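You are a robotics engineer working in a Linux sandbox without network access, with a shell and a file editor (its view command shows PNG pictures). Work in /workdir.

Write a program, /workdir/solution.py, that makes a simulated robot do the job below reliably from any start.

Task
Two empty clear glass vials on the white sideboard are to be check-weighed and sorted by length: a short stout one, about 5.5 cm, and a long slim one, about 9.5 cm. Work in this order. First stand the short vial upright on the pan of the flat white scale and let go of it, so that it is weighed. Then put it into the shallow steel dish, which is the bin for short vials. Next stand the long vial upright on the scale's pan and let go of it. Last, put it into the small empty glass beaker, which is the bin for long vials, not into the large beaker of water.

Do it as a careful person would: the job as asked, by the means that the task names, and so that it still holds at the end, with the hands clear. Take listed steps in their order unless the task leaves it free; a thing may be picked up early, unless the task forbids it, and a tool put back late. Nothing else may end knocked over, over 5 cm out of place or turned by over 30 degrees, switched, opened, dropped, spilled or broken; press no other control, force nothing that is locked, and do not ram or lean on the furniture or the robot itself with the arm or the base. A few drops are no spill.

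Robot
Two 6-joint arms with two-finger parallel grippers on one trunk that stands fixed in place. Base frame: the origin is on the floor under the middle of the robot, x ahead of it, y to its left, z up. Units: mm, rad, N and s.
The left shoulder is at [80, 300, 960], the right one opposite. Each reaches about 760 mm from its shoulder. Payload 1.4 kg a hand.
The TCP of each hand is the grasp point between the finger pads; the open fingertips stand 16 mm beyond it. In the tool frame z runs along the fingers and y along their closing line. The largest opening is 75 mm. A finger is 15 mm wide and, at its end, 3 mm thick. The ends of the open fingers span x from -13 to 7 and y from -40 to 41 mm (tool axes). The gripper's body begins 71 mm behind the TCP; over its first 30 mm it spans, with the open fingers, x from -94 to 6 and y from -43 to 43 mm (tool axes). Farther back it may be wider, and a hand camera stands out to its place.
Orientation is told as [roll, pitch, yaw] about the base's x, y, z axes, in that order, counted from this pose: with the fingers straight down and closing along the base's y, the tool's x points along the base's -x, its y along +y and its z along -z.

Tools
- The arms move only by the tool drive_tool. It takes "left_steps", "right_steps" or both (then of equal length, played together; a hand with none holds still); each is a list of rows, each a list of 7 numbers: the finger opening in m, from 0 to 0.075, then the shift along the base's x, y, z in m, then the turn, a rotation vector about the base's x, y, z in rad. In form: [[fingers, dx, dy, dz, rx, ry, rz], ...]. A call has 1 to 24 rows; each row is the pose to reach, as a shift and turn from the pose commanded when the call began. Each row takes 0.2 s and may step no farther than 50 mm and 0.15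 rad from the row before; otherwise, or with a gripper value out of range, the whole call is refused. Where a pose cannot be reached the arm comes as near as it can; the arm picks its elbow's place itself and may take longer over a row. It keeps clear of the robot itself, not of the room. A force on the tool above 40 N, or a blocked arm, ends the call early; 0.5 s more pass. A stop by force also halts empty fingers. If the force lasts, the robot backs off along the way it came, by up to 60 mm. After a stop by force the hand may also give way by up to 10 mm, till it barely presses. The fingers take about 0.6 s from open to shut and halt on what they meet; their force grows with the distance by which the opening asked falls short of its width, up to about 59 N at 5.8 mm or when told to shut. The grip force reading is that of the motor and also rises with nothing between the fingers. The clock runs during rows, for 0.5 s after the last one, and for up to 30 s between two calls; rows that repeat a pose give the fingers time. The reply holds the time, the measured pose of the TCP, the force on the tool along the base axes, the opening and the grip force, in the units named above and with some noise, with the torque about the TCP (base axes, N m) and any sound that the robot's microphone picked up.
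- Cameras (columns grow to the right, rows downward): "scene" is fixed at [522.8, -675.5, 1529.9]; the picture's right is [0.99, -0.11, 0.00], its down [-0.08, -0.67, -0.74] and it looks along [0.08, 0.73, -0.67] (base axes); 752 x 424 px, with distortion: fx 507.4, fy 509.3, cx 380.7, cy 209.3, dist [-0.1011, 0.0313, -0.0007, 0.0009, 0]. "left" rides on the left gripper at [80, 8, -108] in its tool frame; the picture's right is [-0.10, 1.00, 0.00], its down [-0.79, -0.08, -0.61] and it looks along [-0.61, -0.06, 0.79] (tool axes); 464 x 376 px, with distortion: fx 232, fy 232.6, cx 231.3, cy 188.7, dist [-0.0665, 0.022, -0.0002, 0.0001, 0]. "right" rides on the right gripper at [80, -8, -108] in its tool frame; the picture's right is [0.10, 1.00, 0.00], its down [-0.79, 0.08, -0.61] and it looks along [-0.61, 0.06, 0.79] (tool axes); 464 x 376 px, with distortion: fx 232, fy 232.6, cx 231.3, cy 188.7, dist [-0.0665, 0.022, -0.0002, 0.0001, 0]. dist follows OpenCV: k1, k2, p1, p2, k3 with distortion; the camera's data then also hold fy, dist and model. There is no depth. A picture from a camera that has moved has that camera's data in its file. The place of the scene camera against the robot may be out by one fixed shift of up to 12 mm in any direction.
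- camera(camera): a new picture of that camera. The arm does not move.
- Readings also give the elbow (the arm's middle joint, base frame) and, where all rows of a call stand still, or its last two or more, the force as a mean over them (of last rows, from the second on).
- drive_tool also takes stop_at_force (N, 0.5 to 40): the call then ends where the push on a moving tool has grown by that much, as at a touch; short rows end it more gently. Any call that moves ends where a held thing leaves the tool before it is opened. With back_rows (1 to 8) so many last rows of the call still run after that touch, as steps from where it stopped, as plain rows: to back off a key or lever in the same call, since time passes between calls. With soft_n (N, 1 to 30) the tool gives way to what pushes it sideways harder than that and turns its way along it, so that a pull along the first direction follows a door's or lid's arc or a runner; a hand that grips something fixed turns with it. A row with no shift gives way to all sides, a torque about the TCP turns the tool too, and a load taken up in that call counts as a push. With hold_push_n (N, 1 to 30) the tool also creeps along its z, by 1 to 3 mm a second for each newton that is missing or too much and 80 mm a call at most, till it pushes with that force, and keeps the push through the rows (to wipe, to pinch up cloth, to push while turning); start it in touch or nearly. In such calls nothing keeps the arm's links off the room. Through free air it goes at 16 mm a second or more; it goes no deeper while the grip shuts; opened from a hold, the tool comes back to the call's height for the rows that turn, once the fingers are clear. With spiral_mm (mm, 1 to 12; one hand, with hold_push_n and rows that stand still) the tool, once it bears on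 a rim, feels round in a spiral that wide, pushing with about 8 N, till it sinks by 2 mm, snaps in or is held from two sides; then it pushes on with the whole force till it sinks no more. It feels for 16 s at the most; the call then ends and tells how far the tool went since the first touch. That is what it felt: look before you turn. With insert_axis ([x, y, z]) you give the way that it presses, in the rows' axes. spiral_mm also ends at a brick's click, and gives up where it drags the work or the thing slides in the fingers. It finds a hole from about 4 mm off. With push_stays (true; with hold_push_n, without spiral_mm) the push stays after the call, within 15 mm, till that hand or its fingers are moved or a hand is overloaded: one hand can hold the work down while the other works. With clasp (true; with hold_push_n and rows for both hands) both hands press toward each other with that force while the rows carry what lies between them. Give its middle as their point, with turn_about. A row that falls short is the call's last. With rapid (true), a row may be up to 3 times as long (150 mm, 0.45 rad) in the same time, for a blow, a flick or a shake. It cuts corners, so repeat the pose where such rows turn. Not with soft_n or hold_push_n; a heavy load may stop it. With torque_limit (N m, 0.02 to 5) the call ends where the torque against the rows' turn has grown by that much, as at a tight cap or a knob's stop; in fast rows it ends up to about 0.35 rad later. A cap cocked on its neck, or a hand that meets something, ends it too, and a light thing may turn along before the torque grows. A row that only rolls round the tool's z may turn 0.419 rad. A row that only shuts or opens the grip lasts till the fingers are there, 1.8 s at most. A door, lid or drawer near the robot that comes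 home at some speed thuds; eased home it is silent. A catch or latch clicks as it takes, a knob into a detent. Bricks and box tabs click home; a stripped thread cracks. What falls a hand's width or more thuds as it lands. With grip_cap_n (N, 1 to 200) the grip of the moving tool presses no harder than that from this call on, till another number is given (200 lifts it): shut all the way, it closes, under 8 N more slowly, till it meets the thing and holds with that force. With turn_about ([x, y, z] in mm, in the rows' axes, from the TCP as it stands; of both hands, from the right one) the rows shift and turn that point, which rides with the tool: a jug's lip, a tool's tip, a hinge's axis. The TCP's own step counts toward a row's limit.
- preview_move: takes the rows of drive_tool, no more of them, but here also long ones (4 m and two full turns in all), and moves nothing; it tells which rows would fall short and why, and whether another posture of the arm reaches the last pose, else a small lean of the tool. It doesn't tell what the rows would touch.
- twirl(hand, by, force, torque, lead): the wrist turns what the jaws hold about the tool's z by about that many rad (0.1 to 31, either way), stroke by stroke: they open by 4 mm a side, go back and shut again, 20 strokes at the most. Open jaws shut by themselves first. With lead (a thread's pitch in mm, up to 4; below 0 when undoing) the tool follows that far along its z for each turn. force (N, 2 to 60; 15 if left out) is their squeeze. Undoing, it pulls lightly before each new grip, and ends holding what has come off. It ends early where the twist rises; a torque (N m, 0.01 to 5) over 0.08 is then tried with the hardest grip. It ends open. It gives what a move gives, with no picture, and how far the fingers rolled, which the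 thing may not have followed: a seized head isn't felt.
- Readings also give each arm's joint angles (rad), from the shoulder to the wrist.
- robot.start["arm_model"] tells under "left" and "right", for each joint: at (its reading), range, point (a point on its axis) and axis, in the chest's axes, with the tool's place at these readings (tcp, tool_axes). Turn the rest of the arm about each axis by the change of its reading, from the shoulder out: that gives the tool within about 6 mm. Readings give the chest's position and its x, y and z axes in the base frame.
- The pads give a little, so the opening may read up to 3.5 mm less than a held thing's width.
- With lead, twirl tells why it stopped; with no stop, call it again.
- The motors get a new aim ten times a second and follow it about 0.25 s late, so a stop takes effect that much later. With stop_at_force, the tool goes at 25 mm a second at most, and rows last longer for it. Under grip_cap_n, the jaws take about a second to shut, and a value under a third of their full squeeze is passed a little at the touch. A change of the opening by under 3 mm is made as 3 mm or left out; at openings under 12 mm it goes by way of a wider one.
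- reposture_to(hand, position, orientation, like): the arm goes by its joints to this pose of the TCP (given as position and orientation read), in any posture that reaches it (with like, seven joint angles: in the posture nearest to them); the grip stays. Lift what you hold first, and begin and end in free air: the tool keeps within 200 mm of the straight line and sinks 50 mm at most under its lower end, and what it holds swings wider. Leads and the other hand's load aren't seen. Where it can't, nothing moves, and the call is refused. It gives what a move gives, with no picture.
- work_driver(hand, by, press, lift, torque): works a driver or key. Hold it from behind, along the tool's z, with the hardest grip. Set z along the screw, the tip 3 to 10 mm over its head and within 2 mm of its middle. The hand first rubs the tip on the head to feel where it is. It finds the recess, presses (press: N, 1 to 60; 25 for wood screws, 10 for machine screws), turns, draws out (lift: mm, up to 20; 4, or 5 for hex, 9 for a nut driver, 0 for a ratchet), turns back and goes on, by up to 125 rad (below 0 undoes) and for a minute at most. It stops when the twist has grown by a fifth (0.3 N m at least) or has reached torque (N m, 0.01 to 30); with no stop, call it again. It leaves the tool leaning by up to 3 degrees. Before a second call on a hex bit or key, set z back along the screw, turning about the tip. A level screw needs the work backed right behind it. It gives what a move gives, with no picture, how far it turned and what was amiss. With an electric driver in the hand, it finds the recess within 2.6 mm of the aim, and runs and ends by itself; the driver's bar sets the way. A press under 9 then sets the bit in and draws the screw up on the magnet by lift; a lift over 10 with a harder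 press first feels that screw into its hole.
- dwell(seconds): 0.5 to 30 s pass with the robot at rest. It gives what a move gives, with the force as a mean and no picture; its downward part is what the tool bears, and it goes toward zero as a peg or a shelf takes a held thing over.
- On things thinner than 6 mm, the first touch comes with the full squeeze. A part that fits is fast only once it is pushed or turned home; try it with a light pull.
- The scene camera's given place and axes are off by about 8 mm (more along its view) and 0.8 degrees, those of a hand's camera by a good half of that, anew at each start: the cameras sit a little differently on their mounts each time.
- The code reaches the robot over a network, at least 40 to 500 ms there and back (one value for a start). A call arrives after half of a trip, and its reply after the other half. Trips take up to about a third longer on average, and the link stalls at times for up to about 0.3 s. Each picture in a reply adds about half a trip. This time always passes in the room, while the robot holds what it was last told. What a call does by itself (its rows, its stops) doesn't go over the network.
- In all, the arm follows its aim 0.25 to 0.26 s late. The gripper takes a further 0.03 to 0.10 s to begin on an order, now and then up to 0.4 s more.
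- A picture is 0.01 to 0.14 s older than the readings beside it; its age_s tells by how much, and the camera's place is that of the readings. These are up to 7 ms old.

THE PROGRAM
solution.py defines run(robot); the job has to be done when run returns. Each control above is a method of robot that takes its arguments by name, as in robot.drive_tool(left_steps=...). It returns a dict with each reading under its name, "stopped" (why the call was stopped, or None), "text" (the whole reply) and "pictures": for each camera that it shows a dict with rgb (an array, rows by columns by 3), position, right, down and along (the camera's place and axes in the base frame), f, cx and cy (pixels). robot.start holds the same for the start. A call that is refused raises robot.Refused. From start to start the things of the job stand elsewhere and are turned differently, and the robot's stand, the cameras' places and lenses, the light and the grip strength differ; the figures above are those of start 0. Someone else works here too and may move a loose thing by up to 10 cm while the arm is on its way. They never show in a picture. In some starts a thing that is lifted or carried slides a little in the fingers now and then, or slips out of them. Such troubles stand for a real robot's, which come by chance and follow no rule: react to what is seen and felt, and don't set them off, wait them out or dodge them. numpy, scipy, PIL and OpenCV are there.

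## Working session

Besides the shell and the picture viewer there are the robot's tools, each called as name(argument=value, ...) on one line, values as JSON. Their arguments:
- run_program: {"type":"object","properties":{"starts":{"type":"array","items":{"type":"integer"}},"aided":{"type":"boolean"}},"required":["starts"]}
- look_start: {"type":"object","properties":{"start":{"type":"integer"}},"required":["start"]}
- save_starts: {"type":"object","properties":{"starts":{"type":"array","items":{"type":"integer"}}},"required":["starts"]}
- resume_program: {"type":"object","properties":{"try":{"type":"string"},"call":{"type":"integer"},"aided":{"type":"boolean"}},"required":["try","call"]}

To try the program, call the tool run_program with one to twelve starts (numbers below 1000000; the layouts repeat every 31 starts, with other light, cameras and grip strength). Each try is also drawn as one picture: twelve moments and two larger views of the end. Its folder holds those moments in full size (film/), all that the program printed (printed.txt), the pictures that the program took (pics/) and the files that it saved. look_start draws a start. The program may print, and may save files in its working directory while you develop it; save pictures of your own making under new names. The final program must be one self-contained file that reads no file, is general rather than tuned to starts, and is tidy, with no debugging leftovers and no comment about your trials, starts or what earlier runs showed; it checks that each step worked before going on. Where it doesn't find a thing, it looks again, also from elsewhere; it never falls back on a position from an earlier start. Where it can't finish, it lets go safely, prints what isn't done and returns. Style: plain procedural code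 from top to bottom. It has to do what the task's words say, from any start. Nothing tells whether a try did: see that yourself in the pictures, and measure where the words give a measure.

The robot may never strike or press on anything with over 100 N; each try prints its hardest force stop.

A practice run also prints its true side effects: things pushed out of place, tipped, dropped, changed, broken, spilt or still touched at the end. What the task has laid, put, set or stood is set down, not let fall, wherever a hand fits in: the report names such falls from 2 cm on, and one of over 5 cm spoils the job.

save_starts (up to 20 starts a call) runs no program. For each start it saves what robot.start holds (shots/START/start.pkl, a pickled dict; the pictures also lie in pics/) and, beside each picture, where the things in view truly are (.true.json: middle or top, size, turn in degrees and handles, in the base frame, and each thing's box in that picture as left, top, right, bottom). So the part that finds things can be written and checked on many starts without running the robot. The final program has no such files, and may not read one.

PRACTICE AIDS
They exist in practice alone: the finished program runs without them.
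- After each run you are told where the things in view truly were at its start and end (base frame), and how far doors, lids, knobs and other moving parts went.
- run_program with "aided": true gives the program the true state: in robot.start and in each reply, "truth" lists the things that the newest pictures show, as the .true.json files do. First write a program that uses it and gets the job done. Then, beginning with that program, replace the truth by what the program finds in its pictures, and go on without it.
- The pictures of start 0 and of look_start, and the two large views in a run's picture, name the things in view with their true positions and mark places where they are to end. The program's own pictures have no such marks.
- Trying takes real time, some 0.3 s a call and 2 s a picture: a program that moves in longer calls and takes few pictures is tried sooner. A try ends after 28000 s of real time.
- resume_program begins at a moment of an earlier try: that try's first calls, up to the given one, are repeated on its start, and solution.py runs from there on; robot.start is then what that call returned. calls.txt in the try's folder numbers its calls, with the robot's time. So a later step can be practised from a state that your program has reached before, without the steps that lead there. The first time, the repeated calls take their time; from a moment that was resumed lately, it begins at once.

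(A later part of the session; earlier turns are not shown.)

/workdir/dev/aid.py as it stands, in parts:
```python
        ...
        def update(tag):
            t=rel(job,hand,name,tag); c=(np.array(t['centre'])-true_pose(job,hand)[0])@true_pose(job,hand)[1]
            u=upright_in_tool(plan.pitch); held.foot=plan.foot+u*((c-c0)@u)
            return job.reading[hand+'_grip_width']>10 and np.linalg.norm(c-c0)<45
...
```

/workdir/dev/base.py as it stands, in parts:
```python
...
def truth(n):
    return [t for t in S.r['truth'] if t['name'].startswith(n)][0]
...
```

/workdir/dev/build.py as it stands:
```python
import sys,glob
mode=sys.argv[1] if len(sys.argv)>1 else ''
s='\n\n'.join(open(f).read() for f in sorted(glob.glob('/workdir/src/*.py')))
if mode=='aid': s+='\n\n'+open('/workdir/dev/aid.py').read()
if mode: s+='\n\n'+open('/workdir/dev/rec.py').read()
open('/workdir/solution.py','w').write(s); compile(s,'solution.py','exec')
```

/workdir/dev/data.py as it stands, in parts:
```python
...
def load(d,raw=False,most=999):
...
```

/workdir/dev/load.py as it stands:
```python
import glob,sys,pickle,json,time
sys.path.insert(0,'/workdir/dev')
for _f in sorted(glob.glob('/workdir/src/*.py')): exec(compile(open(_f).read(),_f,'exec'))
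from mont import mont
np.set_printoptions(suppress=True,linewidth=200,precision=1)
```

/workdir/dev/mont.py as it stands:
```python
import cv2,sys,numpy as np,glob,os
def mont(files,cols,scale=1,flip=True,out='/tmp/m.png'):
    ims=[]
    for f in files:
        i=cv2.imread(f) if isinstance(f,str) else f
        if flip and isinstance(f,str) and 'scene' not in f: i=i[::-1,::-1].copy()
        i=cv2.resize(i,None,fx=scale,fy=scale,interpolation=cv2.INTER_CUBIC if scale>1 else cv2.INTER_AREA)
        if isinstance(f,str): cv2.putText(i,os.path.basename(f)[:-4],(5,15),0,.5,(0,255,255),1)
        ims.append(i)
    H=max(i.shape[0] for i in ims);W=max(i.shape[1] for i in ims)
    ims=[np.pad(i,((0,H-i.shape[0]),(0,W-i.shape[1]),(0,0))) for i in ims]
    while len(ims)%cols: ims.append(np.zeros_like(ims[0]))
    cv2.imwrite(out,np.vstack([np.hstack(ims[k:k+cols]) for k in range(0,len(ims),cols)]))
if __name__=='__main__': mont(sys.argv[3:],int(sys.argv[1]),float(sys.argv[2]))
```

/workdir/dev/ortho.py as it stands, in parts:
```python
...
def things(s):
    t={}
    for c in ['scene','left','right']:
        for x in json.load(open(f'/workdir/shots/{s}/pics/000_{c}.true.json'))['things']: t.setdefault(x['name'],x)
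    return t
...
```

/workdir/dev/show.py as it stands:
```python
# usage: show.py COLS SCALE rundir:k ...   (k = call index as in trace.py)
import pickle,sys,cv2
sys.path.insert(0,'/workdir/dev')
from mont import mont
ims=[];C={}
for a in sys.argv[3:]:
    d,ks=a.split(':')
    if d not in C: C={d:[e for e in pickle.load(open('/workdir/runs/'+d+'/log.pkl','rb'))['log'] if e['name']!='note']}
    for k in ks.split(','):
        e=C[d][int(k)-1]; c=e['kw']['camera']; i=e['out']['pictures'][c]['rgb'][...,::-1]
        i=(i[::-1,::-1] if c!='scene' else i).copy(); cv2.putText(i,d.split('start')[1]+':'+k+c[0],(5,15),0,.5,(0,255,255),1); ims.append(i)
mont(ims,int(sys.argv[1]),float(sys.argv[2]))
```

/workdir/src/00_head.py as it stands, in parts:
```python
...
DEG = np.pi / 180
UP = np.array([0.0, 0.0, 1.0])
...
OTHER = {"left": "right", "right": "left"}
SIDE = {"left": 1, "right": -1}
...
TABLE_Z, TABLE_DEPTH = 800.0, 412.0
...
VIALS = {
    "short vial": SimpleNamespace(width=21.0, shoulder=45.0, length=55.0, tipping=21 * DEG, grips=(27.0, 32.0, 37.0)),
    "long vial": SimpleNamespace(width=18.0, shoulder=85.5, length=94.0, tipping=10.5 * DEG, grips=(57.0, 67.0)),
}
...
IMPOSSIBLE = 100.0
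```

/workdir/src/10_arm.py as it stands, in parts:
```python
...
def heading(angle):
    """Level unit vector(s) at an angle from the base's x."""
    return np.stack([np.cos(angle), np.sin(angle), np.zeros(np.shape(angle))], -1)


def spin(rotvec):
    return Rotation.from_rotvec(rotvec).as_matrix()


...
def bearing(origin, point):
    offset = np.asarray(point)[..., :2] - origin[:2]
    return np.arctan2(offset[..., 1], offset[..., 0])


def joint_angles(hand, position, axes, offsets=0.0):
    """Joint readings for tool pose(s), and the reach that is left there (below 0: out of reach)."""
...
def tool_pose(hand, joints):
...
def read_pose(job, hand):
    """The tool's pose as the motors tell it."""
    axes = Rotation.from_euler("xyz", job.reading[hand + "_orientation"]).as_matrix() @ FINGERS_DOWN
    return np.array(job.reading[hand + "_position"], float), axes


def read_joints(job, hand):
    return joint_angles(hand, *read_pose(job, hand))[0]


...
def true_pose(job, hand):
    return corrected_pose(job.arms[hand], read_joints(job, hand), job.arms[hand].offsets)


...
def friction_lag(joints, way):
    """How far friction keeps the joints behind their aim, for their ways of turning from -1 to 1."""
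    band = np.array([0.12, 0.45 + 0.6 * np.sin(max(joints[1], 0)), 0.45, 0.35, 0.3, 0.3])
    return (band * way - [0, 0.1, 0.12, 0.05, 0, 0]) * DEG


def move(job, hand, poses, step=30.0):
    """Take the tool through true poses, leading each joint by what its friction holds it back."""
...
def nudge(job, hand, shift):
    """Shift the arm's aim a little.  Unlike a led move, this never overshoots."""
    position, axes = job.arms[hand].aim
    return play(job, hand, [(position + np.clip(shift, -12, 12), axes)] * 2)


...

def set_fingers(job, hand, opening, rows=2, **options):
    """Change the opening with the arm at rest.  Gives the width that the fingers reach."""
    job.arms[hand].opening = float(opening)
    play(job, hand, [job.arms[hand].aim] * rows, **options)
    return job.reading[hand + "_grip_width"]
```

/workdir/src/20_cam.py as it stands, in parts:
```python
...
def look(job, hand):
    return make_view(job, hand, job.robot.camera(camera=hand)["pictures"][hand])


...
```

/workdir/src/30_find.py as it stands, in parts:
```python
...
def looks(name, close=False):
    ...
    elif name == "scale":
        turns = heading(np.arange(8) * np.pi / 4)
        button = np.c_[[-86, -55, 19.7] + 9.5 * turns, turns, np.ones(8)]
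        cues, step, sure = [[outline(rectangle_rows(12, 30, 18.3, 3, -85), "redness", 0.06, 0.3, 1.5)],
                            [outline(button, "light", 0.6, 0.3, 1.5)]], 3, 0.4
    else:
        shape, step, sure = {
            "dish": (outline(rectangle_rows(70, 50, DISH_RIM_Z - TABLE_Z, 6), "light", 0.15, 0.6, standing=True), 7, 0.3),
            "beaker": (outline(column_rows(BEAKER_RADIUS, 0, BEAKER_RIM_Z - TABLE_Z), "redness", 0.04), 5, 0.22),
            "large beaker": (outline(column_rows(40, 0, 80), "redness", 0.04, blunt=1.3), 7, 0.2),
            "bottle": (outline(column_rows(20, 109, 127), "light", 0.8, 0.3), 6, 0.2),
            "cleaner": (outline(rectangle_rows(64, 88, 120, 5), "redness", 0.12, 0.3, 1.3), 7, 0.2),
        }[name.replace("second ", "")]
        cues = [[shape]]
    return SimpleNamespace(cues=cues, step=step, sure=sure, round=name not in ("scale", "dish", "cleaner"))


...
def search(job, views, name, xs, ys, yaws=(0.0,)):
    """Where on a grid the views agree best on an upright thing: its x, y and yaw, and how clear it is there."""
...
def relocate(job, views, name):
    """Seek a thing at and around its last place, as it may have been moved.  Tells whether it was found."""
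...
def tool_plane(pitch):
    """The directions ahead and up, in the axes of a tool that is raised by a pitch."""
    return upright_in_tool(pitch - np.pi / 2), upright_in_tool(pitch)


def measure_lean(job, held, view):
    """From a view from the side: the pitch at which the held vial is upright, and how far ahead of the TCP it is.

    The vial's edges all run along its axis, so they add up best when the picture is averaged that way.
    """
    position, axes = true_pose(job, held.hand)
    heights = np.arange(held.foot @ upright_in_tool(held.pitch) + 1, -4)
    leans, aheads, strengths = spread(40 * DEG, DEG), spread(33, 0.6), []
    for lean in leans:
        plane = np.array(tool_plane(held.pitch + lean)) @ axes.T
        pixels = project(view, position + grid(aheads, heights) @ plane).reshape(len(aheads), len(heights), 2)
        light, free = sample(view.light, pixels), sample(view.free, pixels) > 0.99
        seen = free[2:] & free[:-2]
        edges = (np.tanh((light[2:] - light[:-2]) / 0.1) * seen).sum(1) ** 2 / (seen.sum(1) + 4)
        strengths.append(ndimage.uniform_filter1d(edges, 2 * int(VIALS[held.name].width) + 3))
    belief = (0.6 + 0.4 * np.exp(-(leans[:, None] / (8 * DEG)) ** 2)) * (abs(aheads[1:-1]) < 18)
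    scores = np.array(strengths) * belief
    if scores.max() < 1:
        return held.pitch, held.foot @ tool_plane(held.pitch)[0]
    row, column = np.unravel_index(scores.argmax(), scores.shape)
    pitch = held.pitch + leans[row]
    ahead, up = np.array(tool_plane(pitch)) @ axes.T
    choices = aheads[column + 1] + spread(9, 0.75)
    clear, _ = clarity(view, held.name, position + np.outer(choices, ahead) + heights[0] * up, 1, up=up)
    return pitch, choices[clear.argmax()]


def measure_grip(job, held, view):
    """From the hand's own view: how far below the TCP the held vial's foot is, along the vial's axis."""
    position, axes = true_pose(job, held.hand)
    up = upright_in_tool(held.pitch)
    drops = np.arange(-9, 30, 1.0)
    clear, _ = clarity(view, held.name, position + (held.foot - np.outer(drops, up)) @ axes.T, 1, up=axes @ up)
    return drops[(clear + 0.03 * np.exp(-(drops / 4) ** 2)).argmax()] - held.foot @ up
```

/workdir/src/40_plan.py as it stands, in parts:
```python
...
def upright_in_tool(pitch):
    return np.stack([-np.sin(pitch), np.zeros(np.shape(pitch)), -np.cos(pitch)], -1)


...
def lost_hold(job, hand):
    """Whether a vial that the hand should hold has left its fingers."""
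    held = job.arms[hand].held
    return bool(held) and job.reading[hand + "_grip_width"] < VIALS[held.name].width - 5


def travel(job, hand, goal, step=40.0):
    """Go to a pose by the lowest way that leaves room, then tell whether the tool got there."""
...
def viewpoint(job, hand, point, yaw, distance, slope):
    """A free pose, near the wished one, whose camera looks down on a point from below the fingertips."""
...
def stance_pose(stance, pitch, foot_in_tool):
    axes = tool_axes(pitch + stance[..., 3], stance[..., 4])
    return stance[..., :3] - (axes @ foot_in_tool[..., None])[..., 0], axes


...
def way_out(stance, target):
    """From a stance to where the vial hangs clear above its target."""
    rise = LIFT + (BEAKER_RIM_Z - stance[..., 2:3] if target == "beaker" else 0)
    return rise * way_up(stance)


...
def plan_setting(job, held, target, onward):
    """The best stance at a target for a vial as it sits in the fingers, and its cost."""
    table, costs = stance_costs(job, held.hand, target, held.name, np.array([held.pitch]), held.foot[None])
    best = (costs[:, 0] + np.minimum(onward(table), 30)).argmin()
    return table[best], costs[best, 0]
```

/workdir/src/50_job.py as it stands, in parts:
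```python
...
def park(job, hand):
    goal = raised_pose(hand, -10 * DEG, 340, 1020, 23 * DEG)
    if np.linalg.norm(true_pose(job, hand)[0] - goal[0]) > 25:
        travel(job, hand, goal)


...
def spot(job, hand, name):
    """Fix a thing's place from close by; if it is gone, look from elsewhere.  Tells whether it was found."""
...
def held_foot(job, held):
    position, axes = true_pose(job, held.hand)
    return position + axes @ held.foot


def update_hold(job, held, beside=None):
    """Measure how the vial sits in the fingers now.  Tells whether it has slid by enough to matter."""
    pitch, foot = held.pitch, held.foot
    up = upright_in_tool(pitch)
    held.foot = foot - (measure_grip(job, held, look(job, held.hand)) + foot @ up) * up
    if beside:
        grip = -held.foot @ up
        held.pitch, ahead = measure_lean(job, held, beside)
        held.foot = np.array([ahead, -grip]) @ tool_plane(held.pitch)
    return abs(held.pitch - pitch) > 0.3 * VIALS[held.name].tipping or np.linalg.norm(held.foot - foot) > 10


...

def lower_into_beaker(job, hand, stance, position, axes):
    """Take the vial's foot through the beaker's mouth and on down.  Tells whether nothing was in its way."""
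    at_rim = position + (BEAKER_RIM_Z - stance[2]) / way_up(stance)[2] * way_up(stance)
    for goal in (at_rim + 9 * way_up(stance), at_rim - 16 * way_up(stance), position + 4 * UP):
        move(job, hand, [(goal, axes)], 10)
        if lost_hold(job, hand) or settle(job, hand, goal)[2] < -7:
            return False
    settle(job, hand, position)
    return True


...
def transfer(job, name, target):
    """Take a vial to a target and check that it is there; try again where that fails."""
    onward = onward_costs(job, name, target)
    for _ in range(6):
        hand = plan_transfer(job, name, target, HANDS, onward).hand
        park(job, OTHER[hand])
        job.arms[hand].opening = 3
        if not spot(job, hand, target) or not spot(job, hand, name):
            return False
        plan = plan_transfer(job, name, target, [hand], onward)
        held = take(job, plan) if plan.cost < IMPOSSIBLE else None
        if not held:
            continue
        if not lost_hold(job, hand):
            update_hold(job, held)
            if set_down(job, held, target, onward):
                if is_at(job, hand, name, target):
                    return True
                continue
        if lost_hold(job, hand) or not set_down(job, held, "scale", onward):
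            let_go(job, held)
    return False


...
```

```bash
cd /workdir && cat > dev/rep.py <<'E'
# usage: rep.py LEVEL rundirs : judge aided runs from the logged truth. LEVEL 0 one line, 1 key events, 2 all notes
import pickle,sys,re,numpy as np
exec(open('/workdir/dev/load.py').read())
TN={'short vial':'short glass vial','long vial':'slim glass vial','dish':'steel dish','beaker':'small beaker','scale':'kitchen scale'}
lvl=int(sys.argv[1])
for d in sys.argv[2:]:
    P=pickle.load(open(d+'/log.pkl','rb')); T={t['name']:t for t in P['start'].get('truth') or []}; T0=dict(T); k=0; reading=P['start']; ev=[]; flags=[]; holdref=None
    C=lambda n:np.array(T[TN[n]]['centre'],float) if TN[n] in T else np.full(3,np.nan)
    tilt=lambda n:T[TN[n]]['tilt'] if TN[n] in T else -1
    footz=lambda n:T[TN[n]]['foot_top_z'][0] if TN[n] in T else -1
    for e in P['log']:
        if e['name']!='note':
            k+=1; o=e['out']; prev=dict(T); T.update({t['name']:t for t in o.get('truth') or []}); [T0.setdefault(n,t) for n,t in T.items()]
            if e['name']!='camera': reading=o
            where='/'.join(s.split(':')[0] for s in e['stack'][1:-1])
            if o.get('stopped') or re.search('out of reach|microphone|thud|clink',o['text']):
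                m=re.search(r'[^\n]*(out of reach|microphone|thud|clink)[^\n]*',o['text']); ev.append((1,'%d ! %s %s %s'%(k,where,(o.get('stopped') or '')[:60],m[0][:130] if m else '')))
                flags.append('stop' if o.get('stopped') else 'reach' if 'reach' in m[0] else 'sound')
            held=[a.held for a in e['job']['arms'].values() if a.held] if e['job'] else []
            for n,t in TN.items():
                if t in prev and not(held and held[0].name==n):
                    s=np.array(T[t]['centre'])-prev[t]['centre']
                    if np.linalg.norm(s)>(3 if n in VIALS else 1.5) or abs(T[t]['tilt']-prev[t]['tilt'])>3: ev.append((1,'%d   %s shifts %s tilt %d->%d in %s'%(k,n,s,prev[t]['tilt'],T[t]['tilt'],where)))
                    if n not in VIALS and np.linalg.norm(s)>2: flags.append(n+'%d'%np.linalg.norm(s))
            if 'back_off' in where and e['stack'][-2].startswith('set_fingers') and 'set_down' in where and last_held:
                n=last_held.name; p=prev.get(TN[n]); 
                if p: ev.append((1,'%d release %s foot %.0f->%.0f tilt %d->%d'%(k,n,p['foot_top_z'][0],footz(n),p['tilt'],tilt(n)))); flags.append('r%d/%d'%(p['foot_top_z'][0]-footz(n),p['tilt']))
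            if held: last_held=held[0]
            continue
        fn=e['fn']; j=e['job']; x=''; L=2
        if fn in('search','travel','settle') : L=3 if not(fn=='travel' and not e['result']) else 1
        if fn in('find','relocate','spot','sight') and e['args'][-1] in TN and e['args'][-1] in j['things']:
            n=e['args'][-1]; x='err %s'%(j['things'][n][:2]-C(n)[:2])
            if n=='dish' and TN[n] in T: x+=' %.0f°'%((j['things'][n][2]/DEG-T[TN[n]]['yaw']+90)%180-90)
            if np.linalg.norm(j['things'][n][:2]-C(n)[:2])>9: L=1
        if fn=='search': last=e['result'][1]; 
        if fn in('find','relocate'): x+=' score %.2f'%last
        if fn in('take','update_hold','hover','feel_down','lower_into_beaker'):
            for a in j['arms'].values():
                if a.held and TN[a.held.name] in T:
                    h=a.held; p,R=true_pose(SimpleNamespace(reading=reading,arms=j['arms']),h.hand); up=R@upright_in_tool(h.pitch); F=spin(np.arctan2(-R[0,1],R[1,1])*UP)
                    x='err(ahead,side,up) %s tilt est %.0f true %d foot %.0f'%((p+R@h.foot+up*VIALS[h.name].length/2-C(h.name))@F,np.arccos(up[2])/DEG,tilt(h.name),footz(h.name))
                    if fn=='lower_into_beaker': x+=' vial-beaker %s'%((C(h.name)-C('beaker'))@F)[:2]
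        if fn in('find','relocate','spot','sight','take','hover','feel_down','lower_into_beaker','set_down','is_at','transfer','calibrate') and (e['result'] is None or (isinstance(e['result'],(bool,np.bool_)) and not e['result'])): L=1; flags.append('NO:'+fn)
        if fn in('update_hold','target_moved') and e['result']: L=1; flags.append('YES:'+fn)
        if fn=='let_go': L=1; flags.append('let_go')
        ev.append((L,'%d %s %s'%(k,e['text'],x)))
    ok=''
    if T:
        s=(C('short vial')-C('dish'))@spin(T[TN['dish']]['yaw']*DEG*UP); b=C('long vial')-C('beaker')
        ok='OK' if abs(s[0])<68 and abs(s[1])<48 and footz('short vial')<808 and np.hypot(*b[:2])<24 and footz('long vial')<808 and tilt('beaker')<5 and tilt('long vial')<40 else 'FAIL'
        ok+=' t%d/%d'%(tilt('short vial'),tilt('long vial'))
    print('==',d.split('/')[-1],ok,k,'calls',*flags)
    for L,t in ev:
        if L<=lvl: print('  ',t)
E
python3 dev/rep.py 2 runs/008_start0
```

```text
== 008_start0 OK t0/0 133 calls r0/1 YES:update_hold YES:update_hold r7/1 r0/1 r12/4
   18 calibrate  -> True 3s 
   18 find cleaner -> True   score 0.38
   18 find bottle -> True   score 0.48
   18 find second bottle -> True   score 0.47
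   18 find large beaker -> True   score 0.23
   18 find dish -> True 4s err [3.4 1. ] 2° score 0.50
   18 find beaker -> True  err [4.4 0. ] score 0.35
   18 find long vial -> True  err [3.4 1. ] score 0.47
   18 find short vial -> True  err [4.4 1. ] score 0.49
   18 plan_transfer short vial scale -> {cost=3.87 hand=right pitch=0.8 foot=[23.  -0.  22.2] stance=[501.4 132.  800.    0.    0.6  75.    0.2]}  
   20 relocate scale -> True  err [-1.6  2.2] score 0.70
   20 spot right scale -> True  err [-1.6  2.2]
   22 relocate short vial -> True  err [-1.6  1. ] score 0.43
   22 spot right short vial -> True  err [-1.6  1. ]
   22 plan_transfer short vial scale -> {cost=3.71 hand=right pitch=0.8 foot=[23.  -0.  22.2] stance=[495.4 132.  800.    0.    0.8  75.    0. ]}  
   24 sight short vial -> [0. 0. 0.]  err [-1.6  1. ]
   26 sight short vial -> [-0.6  0.5 -0. ]  err [-1.6  1. ]
   27   short vial shifts [-3.  1.  1.] tilt 0->1 in take/set_fingers
   28 take  -> {hand=right width=20.7 pitch=0.8 foot=[22.3 -0.  21.7]}  err(ahead,side,up) [ 0.7 -0.4  0.2] tilt est 0 true 0 foot 824
   29 measure_grip  -> 33.08  
   29 update_hold  -> False  err(ahead,side,up) [ 0.7 -0.4 -1.8] tilt est 0 true 0 foot 824
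   29 plan_setting scale -> ([ 646.4 -117.6  818.     0.     0.3   52.    -0.5] -0.31)  
   33 measure_grip  -> 33.08  
   33 measure_lean  -> (0.8 0.06)  
   33 update_hold  -> False  err(ahead,side,up) [ 1.7  0.3 -3.7] tilt est 0 true 1 foot 847
   33 hover scale -> [ 646.4 -117.6  818.     0.     0.3   52.    -0.5]  err(ahead,side,up) [ 1.7  0.3 -3.7] tilt est 0 true 1 foot 847
   40 feel_down right -> True  err(ahead,side,up) [ 1.1  0.4 -4.5] tilt est 1 true 1 foot 818
   41 measure_lean  -> (0.83 1.95)  
   42 release short vial foot 818->818 tilt 1->0
   43 set_down scale -> True  
   45 sight short vial -> [ 0.  0. -0.]  err [ 0.2 -0.2]
   45 is_at right short vial scale -> True  
   45 transfer short vial scale -> True 4s 
   45 plan_transfer short vial dish -> {cost=6.08 hand=right pitch=0.94 foot=[29.9 -0.  21.7] stance=[ 649.2 -117.2  818.     0.     0.1   75.     0.2]}  
   48 relocate dish -> True  err [-4.1 -2. ] -2° score 0.47
   48 spot right dish -> True  err [-4.1 -2. ] -2°
   50 relocate short vial -> True  err [-1.3 -0.2] score 0.36
   50 spot right short vial -> True  err [-1.3 -0.2]
   50 plan_transfer short vial dish -> {cost=4.16 hand=right pitch=0.94 foot=[29.9 -0.  21.7] stance=[ 647.7 -117.2  818.     0.     0.1   75.     0.2]}  
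   52 sight short vial -> [-0.3  1.5  0. ]  err [-1.3 -0.2]
   54 sight short vial -> [ 0.5 -2.2  0. ]  err [-1.6  1.2]
   57 take  -> {hand=right width=20.9 pitch=0.94 foot=[30.6  0.  21.9]}  err(ahead,side,up) [0.9 1.5 0.6] tilt est 0 true 1 foot 843
   58 measure_grip  -> 42.64  
   58 update_hold  -> False  err(ahead,side,up) [ 0.9  1.5 -4.4] tilt est 0 true 1 foot 843
   58 plan_setting dish -> ([598.  121.4 804.    0.    0.7  52.    0.5] 1.23)  
   62 measure_grip  -> 42.64  
   62 measure_lean  -> (0.97 -16.95)  
   62 update_hold  -> True  err(ahead,side,up) [18.7  2.7 -5. ] tilt est 2 true 2 foot 830
   62 relocate dish -> True  err [-5.6 -0.5] 0° score 0.46
   62 target_moved left dish -> False  
   62 plan_setting dish -> ([616.  123.2 804.    0.    0.7  52.   -0.5] -0.5)  
   66 measure_grip  -> 42.64  
   66 measure_lean  -> (0.92 -0.9)  
   66 update_hold  -> True  err(ahead,side,up) [ 3.3 -0.1 -3. ] tilt est 2 true 1 foot 822
   66 relocate dish -> True  err [-5.5  2.7] 2° score 0.41
   66 target_moved left dish -> False  
   66 plan_setting dish -> ([601.1 107.4 804.    0.    0.8  52.    1.5] 1.93)  
   70 measure_grip  -> 41.64  
   70 measure_lean  -> (0.96 3.15)  
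   70 update_hold  -> False  err(ahead,side,up) [-1.2  0.1 -3.3] tilt est 3 true 2 foot 830
   70 relocate dish -> True  err [-5.4  1.4] 0° score 0.40
   70 target_moved left dish -> False  
   70 hover dish -> [601.1 107.4 804.    0.    0.8  52.    1.5]  err(ahead,side,up) [-1.2  0.1 -3.3] tilt est 3 true 2 foot 830
   73 feel_down right -> True  err(ahead,side,up) [-0.9  0.5 -3.6] tilt est 0 true 1 foot 811
   74   short vial shifts [ 3. -1. -8.] tilt 1->0 in set_down/back_off/set_fingers
   74 release short vial foot 811->804 tilt 1->0
   75 set_down dish -> True  
   77 relocate dish -> True  err [-3.9 -1.6] 0° score 0.46
   77 is_at right short vial dish -> True  
   77 transfer short vial dish -> True 2s 
   77 plan_transfer long vial scale -> {cost=8.27 hand=right pitch=0.73 foot=[38.1 -0.  42.4] stance=[ 541.4 -236.   800.     0.     0.1   75.     0. ]}  
   80 relocate scale -> True  err [-1.6  0.7] score 0.69
   80 spot right scale -> True  err [-1.6  0.7]
   82 relocate long vial -> True  err [ 1.9 -0.5] score 0.25
   82 spot right long vial -> True  err [ 1.9 -0.5]
   82 plan_transfer long vial scale -> {cost=8.27 hand=right pitch=0.73 foot=[38.1 -0.  42.4] stance=[ 539.9 -237.5  800.     0.     0.1   75.     0. ]}  
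   84 sight long vial -> [0. 0. 0.]  err [ 1.9 -0.5]
   86 sight long vial -> [-0.2  0.7  0. ]  err [ 1.9 -0.5]
   88 take  -> {hand=right width=23.9 pitch=0.74 foot=[40.6  0.  41.6]}  err(ahead,side,up) [2.3 0.1 0.6] tilt est 0 true 1 foot 825
   89 measure_grip  -> 64.1  
   89 update_hold  -> False  err(ahead,side,up) [ 2.3  0.1 -5.4] tilt est 0 true 1 foot 825
   89 plan_setting scale -> ([ 646.4 -119.1  818.     0.     0.3   52.    -0.5] -0.5)  
   93 measure_grip  -> 60.1  
   93 measure_lean  -> (0.76 8.85)  
   93 update_hold  -> False  err(ahead,side,up) [-3.   2.5 -2.6] tilt est 2 true 1 foot 847
   93 hover scale -> [ 646.4 -119.1  818.     0.     0.3   52.    -0.5]  err(ahead,side,up) [-3.   2.5 -2.6] tilt est 2 true 1 foot 847
   100 feel_down right -> True  err(ahead,side,up) [-4.2  2.2 -3.3] tilt est 1 true 1 foot 818
   101 measure_lean  -> (0.74 9.45)  
   102 release long vial foot 818->818 tilt 1->0
   103 set_down scale -> True  
   105 sight long vial -> [0. 0. 0.]  err [-5.   0.1]
   105 is_at right long vial scale -> True  
   105 transfer long vial scale -> True 2s 
   105 plan_transfer long vial beaker -> {cost=14.54 hand=right pitch=1.15 foot=[61.2 -0.  27.3] stance=[ 650.  -117.9  818.     0.     0.1   75.     0.2]}  
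   108 relocate beaker -> True  err [1.4 0. ] score 0.25
   108 spot right beaker -> True  err [1.4 0. ]
   110 relocate long vial -> True  err [-2.   3.1] score 0.31
   110 spot right long vial -> True  err [-2.   3.1]
   110 plan_transfer long vial beaker -> {cost=13.7 hand=right pitch=1.15 foot=[61.2 -0.  27.3] stance=[ 653.  -114.9  818.     0.     0.1   75.     0.2]}  
   112 sight long vial -> [ 0.2 -0.7  0. ]  err [-2.   3.1]
   114 sight long vial -> [ 0.7 -2.9 -0. ]  err [-1.8  2.3]
   117 take  -> {hand=right width=24.1 pitch=1.15 foot=[61.7  0.  26.8]}  err(ahead,side,up) [ 0.4 -0.8  1.4] tilt est 0 true 0 foot 842
   118 measure_grip  -> 68.29  
   118 update_hold  -> False  err(ahead,side,up) [-0.6 -0.7  0.4] tilt est 0 true 0 foot 842
   118 plan_setting beaker -> ([ 793.1 -280.   815.     0.1    0.    34.     5.9] 8.01)  
   122 measure_grip  -> 67.29  
   122 measure_lean  -> (1.17 7.65)  
   122 update_hold  -> False  err(ahead,side,up) [-5.1  0.1 -1.6] tilt est 2 true 3 foot 896
   122 relocate beaker -> True  err [  5.9 -13.5] score 0.31
   122 target_moved left beaker -> False  
   122 hover beaker -> [ 788.6 -284.2  815.     0.1    0.    34.     5.9]  err(ahead,side,up) [-5.1  0.1 -1.6] tilt est 2 true 3 foot 896
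   127 lower_into_beaker right -> True  err(ahead,side,up) [-7.2  3.4 -1.2] tilt est 3 true 4 foot 815 vial-beaker [ 1.8 -7.1]
   128   long vial shifts [  4.   0. -13.] tilt 4->1 in set_down/back_off/set_fingers
   128 release long vial foot 815->803 tilt 4->1
   129 set_down beaker -> True  
   131 relocate beaker -> True  err [-3.   3.2] score 0.23
   131 is_at right long vial beaker -> True  
   131 transfer long vial beaker -> True  
```

View /workdir/runs/008_start0/film.png

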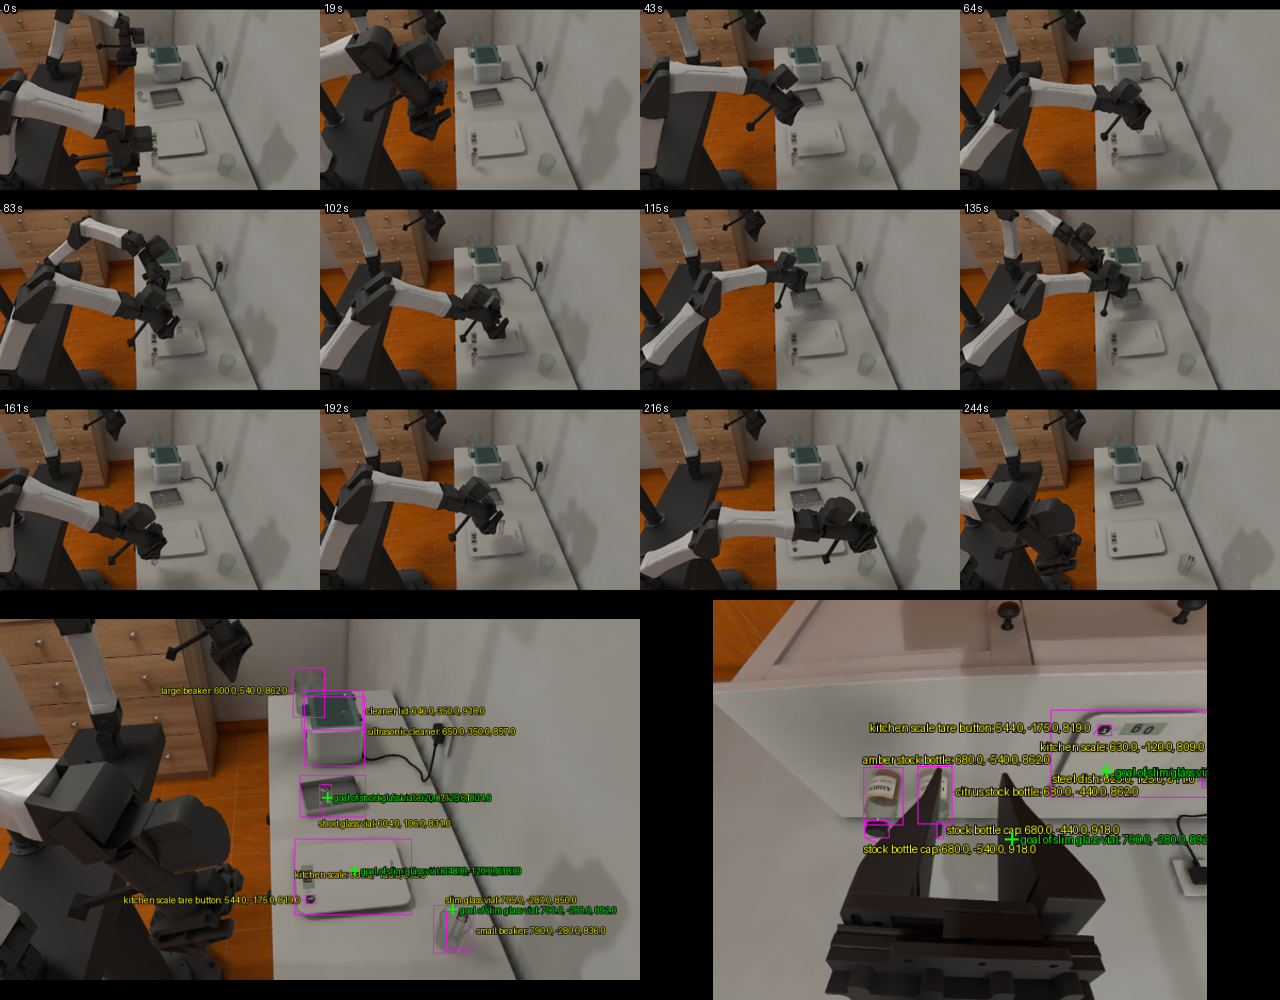

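```bash
cd /workdir && cat > dev/trace.py <<'E'
# usage: trace.py rundir from to s,l,b,d : per-call trace (true pose, aim - read) with truth
exec(open('/workdir/dev/load.py').read())
d=sys.argv[1]; a=int(sys.argv[2]); b=int(sys.argv[3]); names=sys.argv[4].split(',')
N={'s':'short glass vial','l':'slim glass vial','b':'small beaker','d':'steel dish'}
L=[e for e in pickle.load(open(d+'/log.pkl','rb'))['log'] if e['name']!='note']
for k in range(a,min(b,len(L))+1):
    e=L[k-1]; o=e['out']
    if e['name']!='drive_tool': print(k,e['name'],e['kw']); continue
    h=[x for x in('left','right') if x+'_steps' in e['kw']][0]; job=SimpleNamespace(reading=o,arms=e['job']['arms']); p,R=true_pose(job,h)
    rows=e['kw'][h+'_steps']; aim=job.arms[h].aim[0]+1000*np.array(rows[-1][1:4])
    tt={t['name']:t for t in o.get('truth') or []}
    print(k,'/'.join(s.split(':')[0] for s in e['stack'][-3:-1]),h[0],'n%d t%.0f'%(len(rows),o['time_s']),p,'lag',aim-o[h+'_position'],'pit%.0f yaw%.0f w%.1f'%(np.arccos(-R[2,2])/DEG,np.arctan2(-R[0,1],R[1,1])/DEG,o[h+'_grip_width']),*['%s%s f%d t%d'%(n,[int(x) for x in tt[N[n]]['centre']],tt[N[n]]['foot_top_z'][0],tt[N[n]]['tilt']) for n in names if N[n] in tt],(o.get('stopped') or '')[:50])
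E
python3 dev/trace.py runs/008_start0 30 43 s;python3 dev/trace.py runs/008_start0 59 75 s,d; python3 dev/trace.py runs/008_start0 119 129 l,b;  python3 dev/show.py 4 0.9 008_start0:32,61,65,69,92,121,131,107
```

```text
30 travel/move r n20 t64 [ 645.7 -116.9  876.3] lag [-0.2 -2.2 -8.9] pit46 yaw17 w20.7 s[644, -118, 875] f847 t1 
31 travel/move l n14 t68 [591.4 -29.5 944.2] lag [-0.4 -1.5 -5.3] pit50 yaw-62 w2.0 s[644, -118, 874] f847 t1 
32 camera {'camera': 'left'}
33 camera {'camera': 'right'}
34 feel_down/move r n3 t70 [ 645.3 -117.9  855.8] lag [ 0.3 -1.3 -5.9] pit45 yaw17 w20.7 s[644, -118, 854] f827 t0 
35 feel_down/nudge r n2 t72 [ 645.3 -117.9  853.9] lag [ 0.2 -1.3 -7. ] pit45 yaw17 w20.7 s[644, -118, 852] f825 t0 
36 feel_down/nudge r n2 t73 [ 646.  -117.8  850.2] lag [-0.6 -1.4 -6.3] pit45 yaw17 w20.7 s[645, -118, 848] f821 t0 
37 feel_down/nudge r n2 t74 [ 645.7 -118.1  848.6] lag [-0.3 -1.1 -7.7] pit45 yaw17 w20.7 s[645, -118, 847] f820 t0 
38 feel_down/nudge r n2 t76 [ 646.3 -117.6  847.4] lag [-0.9 -1.7 -9.5] pit46 yaw17 w20.7 s[645, -118, 846] f818 t1 
39 feel_down/nudge r n2 t77 [ 647.2 -117.7  846.9] lag [ -1.9  -1.6 -12. ] pit46 yaw17 w20.7 s[646, -118, 846] f818 t1 
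40 feel_down/nudge r n2 t78 [ 648.9 -117.4  847.1] lag [ -3.6  -1.9 -15.2] pit46 yaw17 w20.7 s[648, -118, 846] f818 t1 
41 camera {'camera': 'left'}
42 back_off/set_fingers r n2 t80 [ 648.4 -117.6  844.8] lag [ -3.1  -1.7 -12.9] pit46 yaw17 w30.7 s[649, -117, 845] f818 t0 
43 back_off/move r n7 t83 [ 595.9 -133.8  872.3] lag [ 1.2 -0.6  6. ] pit46 yaw17 w51.7 s[649, -117, 845] f818 t0 
59 travel/move r n17 t115 [597.3 121.7 869.4] lag [-1.4  0.8 -8.4] pit53 yaw38 w20.9 s[597, 118, 859] f831 t2 d[620, 125, 811] f800 t0 
60 travel/move l n12 t118 [515.1 185.4 928.2] lag [ 3.4 -3.1  1.8] pit50 yaw-42 w2.0 s[597, 118, 858] f830 t2 d[620, 125, 811] f800 t0 
61 camera {'camera': 'left'}
62 camera {'camera': 'right'}
63 travel/move r n2 t121 [598.5 114.3 861.9] lag [ 5.6 -1.1 22.2] pit54 yaw38 w20.9 s[597, 113, 850] f822 t1 d[620, 125, 811] f800 t0 
64 travel/move l n2 t122 [532.5 187.5 926. ] lag [ 1.4  0.4 -2.2] pit51 yaw-43 w2.0 s[597, 113, 850] f822 t1 d[620, 125, 811] f800 t0 
65 camera {'camera': 'left'}
66 camera {'camera': 'right'}
67 travel/move r n6 t126 [599.6 107.1 868.8] lag [ 0.2 -1.7 -7.5] pit52 yaw47 w20.9 s[598, 105, 859] f831 t2 d[620, 125, 811] f800 t0 
68 travel/move l n3 t128 [509.1 156.4 929.5] lag [0.2 0.4 3.2] pit50 yaw-33 w2.0 s[598, 105, 859] f830 t2 d[620, 125, 811] f800 t0 
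69 camera {'camera': 'left'}
70 camera {'camera': 'right'}
71 feel_down/move r n3 t130 [600.8 109.3 849. ] lag [ 2.3 -0.2  2.1] pit54 yaw47 w20.8 s[600, 107, 838] f810 t1 d[620, 125, 811] f800 t0 
72 feel_down/nudge r n2 t132 [601.7 108.7 849.1] lag [ 1.4  0.4 -1. ] pit54 yaw47 w20.8 s[601, 107, 838] f810 t1 d[620, 125, 811] f800 t0 
73 feel_down/nudge r n2 t133 [602.2 109.  849.5] lag [ 0.9  0.1 -4.4] pit55 yaw47 w20.8 s[601, 107, 839] f811 t1 d[620, 125, 811] f800 t0 
74 back_off/set_fingers r n2 t135 [603.7 109.9 851.1] lag [-0.6 -0.8 -6. ] pit55 yaw47 w30.8 s[604, 106, 831] f804 t0 d[620, 125, 811] f800 t0 
75 back_off/move r n7 t137 [565.5  71.  877.1] lag [ 1.9 -1.2  9.5] pit55 yaw47 w51.8 s[604, 106, 831] f804 t0 d[620, 125, 811] f800 t0 
119 travel/move r n16 t216 [ 781.6 -278.5  962.8] lag [ 2.  -2.6 -4.2] pit69 yaw2 w24.1 l[780, -279, 944] f896 t3 b[790, -280, 836] f800 t0 
120 travel/move l n15 t220 [ 633.1 -126.1  976.8] lag [-3.2 -0.2 -6.6] pit67 yaw-46 w2.0 l[780, -279, 944] f896 t3 b[790, -280, 836] f800 t0 
121 camera {'camera': 'left'}
122 camera {'camera': 'right'}
123 lower_into_beaker/move r n3 t223 [ 784.8 -281.8  943.6] lag [ 2.1 -3.3 -7. ] pit70 yaw2 w24.1 l[784, -282, 924] f876 t4 b[790, -280, 836] f800 t0 
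124 settle/nudge r n2 t224 [ 786.  -285.6  944.8] lag [ 3.2 -2.  -3.2] pit70 yaw2 w24.1 l[785, -286, 926] f878 t4 b[790, -280, 836] f800 t0 
125 lower_into_beaker/move r n4 t226 [ 786.8 -284.9  919.8] lag [ 1.6 -0.4 -8. ] pit70 yaw2 w24.0 l[786, -287, 901] f853 t4 b[790, -280, 836] f800 t0 
126 lower_into_beaker/move r n5 t228 [ 790.8 -284.6  881.3] lag [ 0.4  0.1 -5.4] pit71 yaw2 w24.0 l[792, -287, 862] f814 t5 b[790, -280, 836] f800 t0 
127 settle/nudge r n2 t229 [ 791.1 -283.6  882.5] lag [ 0.9 -0.4 -1.3] pit70 yaw2 w24.0 l[792, -287, 863] f815 t4 b[790, -280, 836] f800 t0 
128 back_off/set_fingers r n2 t232 [ 791.2 -284.4  882.7] lag [ 0.8  0.4 -1.5] pit70 yaw2 w34.0 l[796, -287, 850] f803 t1 b[790, -280, 836] f800 t0 
129 back_off/move r n8 t234 [ 737.5 -285.5  923.4] lag [-1.1 -1.2 11.8] pit70 yaw1 w34.0 l[795, -287, 850] f803 t0 b[790, -280, 836] f800 t0 Traceback (most recent call last):
  File "/workdir/dev/show.py", line 10, in <module>
    e=C[d][int(k)-1]; c=e['kw']['camera']; i=e['out']['pictures'][c]['rgb'][...,::-1]
                        ~~~~~~~^^^^^^^^^^
KeyError: 'camera'
```

View /tmp/m.png

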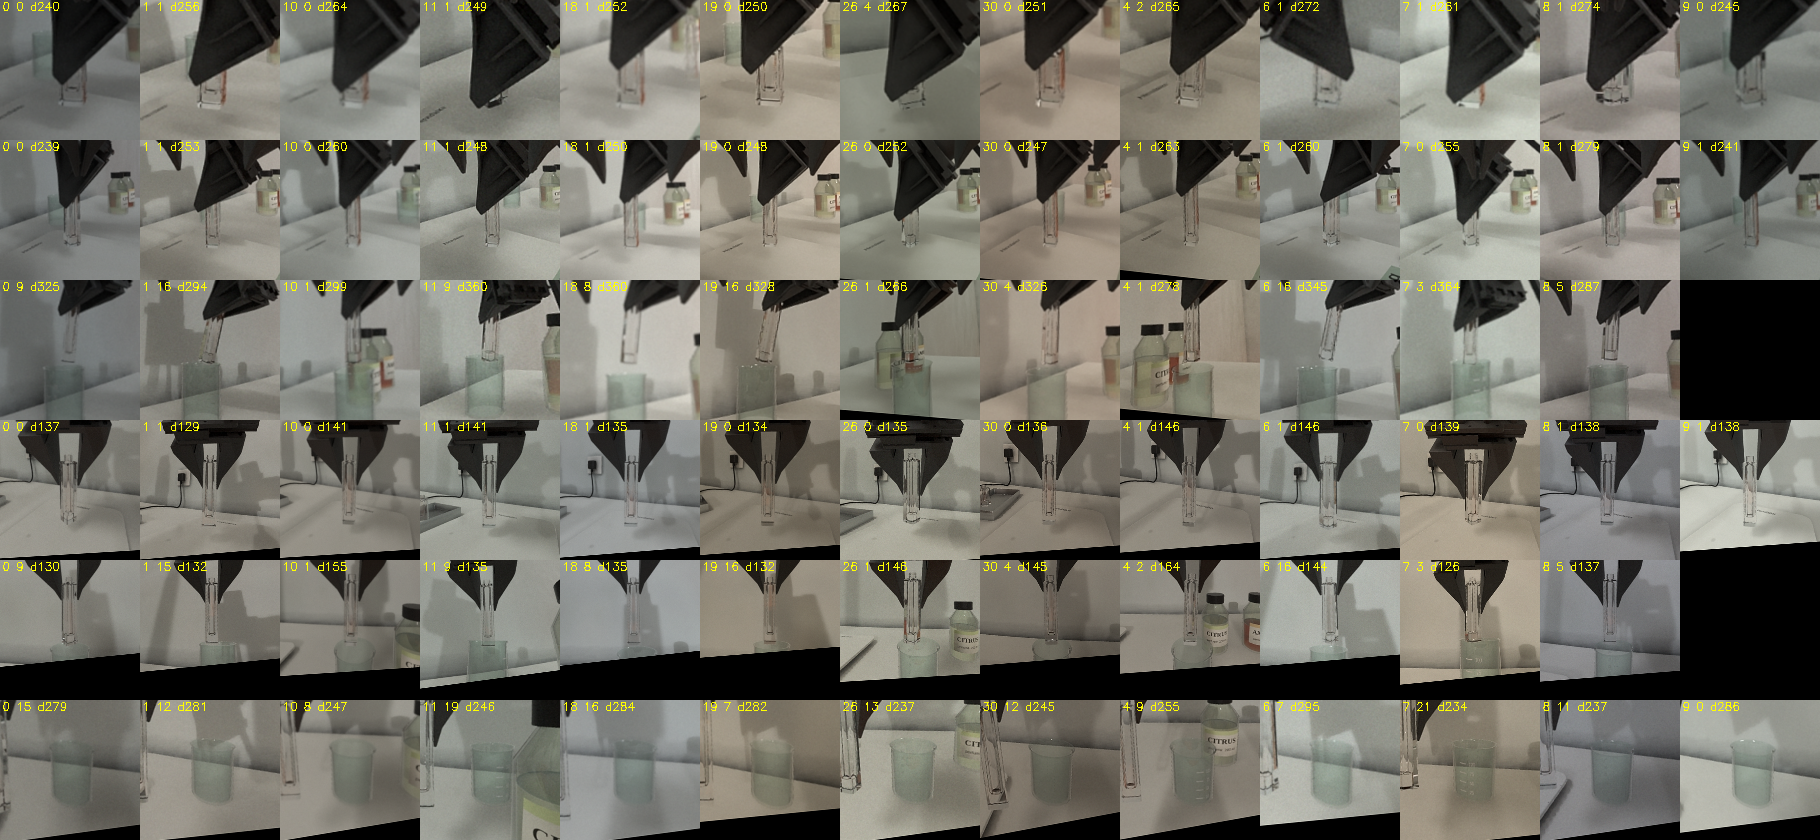

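```bash
cd /workdir && python3 - <<'E'
p='src/30_find.py'; s=open(p).read()
s=s.replace("return upright_in_tool(pitch - np.pi / 2), upright_in_tool(pitch)","return np.array([upright_in_tool(pitch + np.pi / 2), upright_in_tool(pitch)])")
s=s.replace("np.array(tool_plane(held.pitch + lean)) @ axes.T","tool_plane(held.pitch + lean) @ axes.T").replace("np.array(tool_plane(pitch)) @ axes.T","tool_plane(pitch) @ axes.T")
s=s.replace('''BEAKER_RIM_Z - TABLE_Z), "redness", 0.04), 5, 0.22)''','''BEAKER_RIM_Z - TABLE_Z), "redness", 0.04, blunt=1.4), 5, 0.2)''')
open(p,'w').write(s)
p='src/10_arm.py'; s=open(p).read()
s=s.replace('''def set_fingers(''','''def pressing(job, hand):
    """How far the arm's aim lies below the tool, beyond what friction explains on the way down."""
    position, axes = read_pose(job, hand)
    joints = read_joints(job, hand)
    way = np.sign(joint_angles(hand, position - UP, axes)[0] - joints)
    return tool_pose(hand, joints + friction_lag(joints, way))[0][2] - job.arms[hand].aim[0][2]


def set_fingers(''')
open(p,'w').write(s)
p='src/50_job.py'; s=open(p).read()
a=s.index('def update_hold'); b=s.index('def lower_into_beaker')
s=s[:a]+'''def update_grip(job, held):
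    """Measure how far the vial has slid down in the fingers."""
    up = upright_in_tool(held.pitch)
    held.foot = held.foot - (measure_grip(job, held, look(job, held.hand)) + held.foot @ up) * up


def update_lean(job, held, view, with_place):
    """Measure from the side how the vial has turned in the fingers, and if asked for, where it is."""
    ahead, height = tool_plane(held.pitch) @ held.foot
    held.pitch, seen_ahead = measure_lean(job, held, view)
    held.foot = np.array([seen_ahead if with_place else ahead, height]) @ tool_plane(held.pitch)


def target_moved(job, hand, view, target, facing):
    """Check a target's place in a view from the side, which also fixes how far off it is along a facing."""
    last = job.things[target]
    found = relocate(job, [view], target)
    shift = (job.things[target] - last) * [1, 1, 0]
    across = heading(bearing(view.eye, last) + np.pi / 2)
    if found and np.linalg.norm(shift) < 25 and abs(shift @ across) < 14:
        job.things[target] = last + (shift @ across) / (heading(facing) @ across) * heading(facing)
        return False
    spot(job, hand, target)
    return True


def hover(job, held, target, onward):
    """Bring the vial above its target while the other hand watches from the side.  Gives the stance there."""
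    hand, watcher = held.hand, OTHER[held.hand]
    job.arms[watcher].opening = 3
    for _ in range(5):
        stance, cost = plan_setting(job, held, target, onward)
        if cost > IMPOSSIBLE and target != "scale":
            return None
        position, axes = stance_pose(stance, held.pitch, held.foot)
        if not travel(job, hand, (position + way_out(stance, target), axes), 20):
            return None
        point = (held_foot(job, held) + stance[:3]) / 2 + 15 * UP
        travel(job, watcher, viewpoint(job, watcher, point, stance[4] + SIDE[hand] * 80 * DEG, 220, 24 * DEG))
        beside = look(job, watcher)
        if lost_hold(job, hand):
            return None
        pitch, foot, last = held.pitch, held.foot, job.things[target]
        update_grip(job, held)
        update_lean(job, held, beside, target == "beaker")
        if target != "scale" and target_moved(job, watcher, beside, target, stance[4]):
            park(job, watcher)
        elif abs(held.pitch - pitch) < 0.35 * VIALS[held.name].tipping and abs((held.foot - foot) @ tool_plane(pitch)[1]) < 8:
            return stance + np.r_[(job.things[target] - last)[:2], np.zeros(5)]
    return None


def feel_down(job, hand, position, axes):
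    """Lower the tool to a pose and on in small steps, until the vial bears on what is under it."""
    move(job, hand, [(position + 8 * UP, axes)], 10)
    heights = [true_pose(job, hand)[0][2]]
    while len(heights) < 18 and not lost_hold(job, hand):
        nudge(job, hand, -3 * UP)
        heights.append(true_pose(job, hand)[0][2])
        steps = 2 if heights[-1] < position[2] + 4 else 4
        if len(heights) > steps and heights[-1 - steps] - heights[-1] < 0.8 * steps and pressing(job, hand) > 2 * steps:
            return True
    return False


'''+s[b:]
s=s.replace("            update_hold(job, held)\n","            update_grip(job, held)\n")
open(p,'w').write(s)
p='dev/rec.py'; s=open(p).read(); s=s.replace('update_hold','update_lean update_grip pressing'); open(p,'w').write(s)
p='dev/rep.py'; s=open(p).read(); s=s.replace("('take','update_hold',","('take','update_lean','update_grip',").replace("in('update_hold','target_moved')","in('target_moved',)")
s=s.replace("if fn in('search','travel','settle')","if fn in('search','travel','settle','pressing','measure_grip')")
s=s.replace("                    if fn=='lower_into_beaker'","                    er=(p+R@h.foot+up*VIALS[h.name].length/2-C(h.name))@F\n                    if abs(er).max()>9 or abs(np.arccos(up[2])/DEG-tilt(h.name))>5: L=1\n                    if fn=='lower_into_beaker': L=1\n                    if fn=='lower_into_beaker'")
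open(p,'w').write(s)
E
python3 dev/build.py dbg
```

```text
(no output)
```

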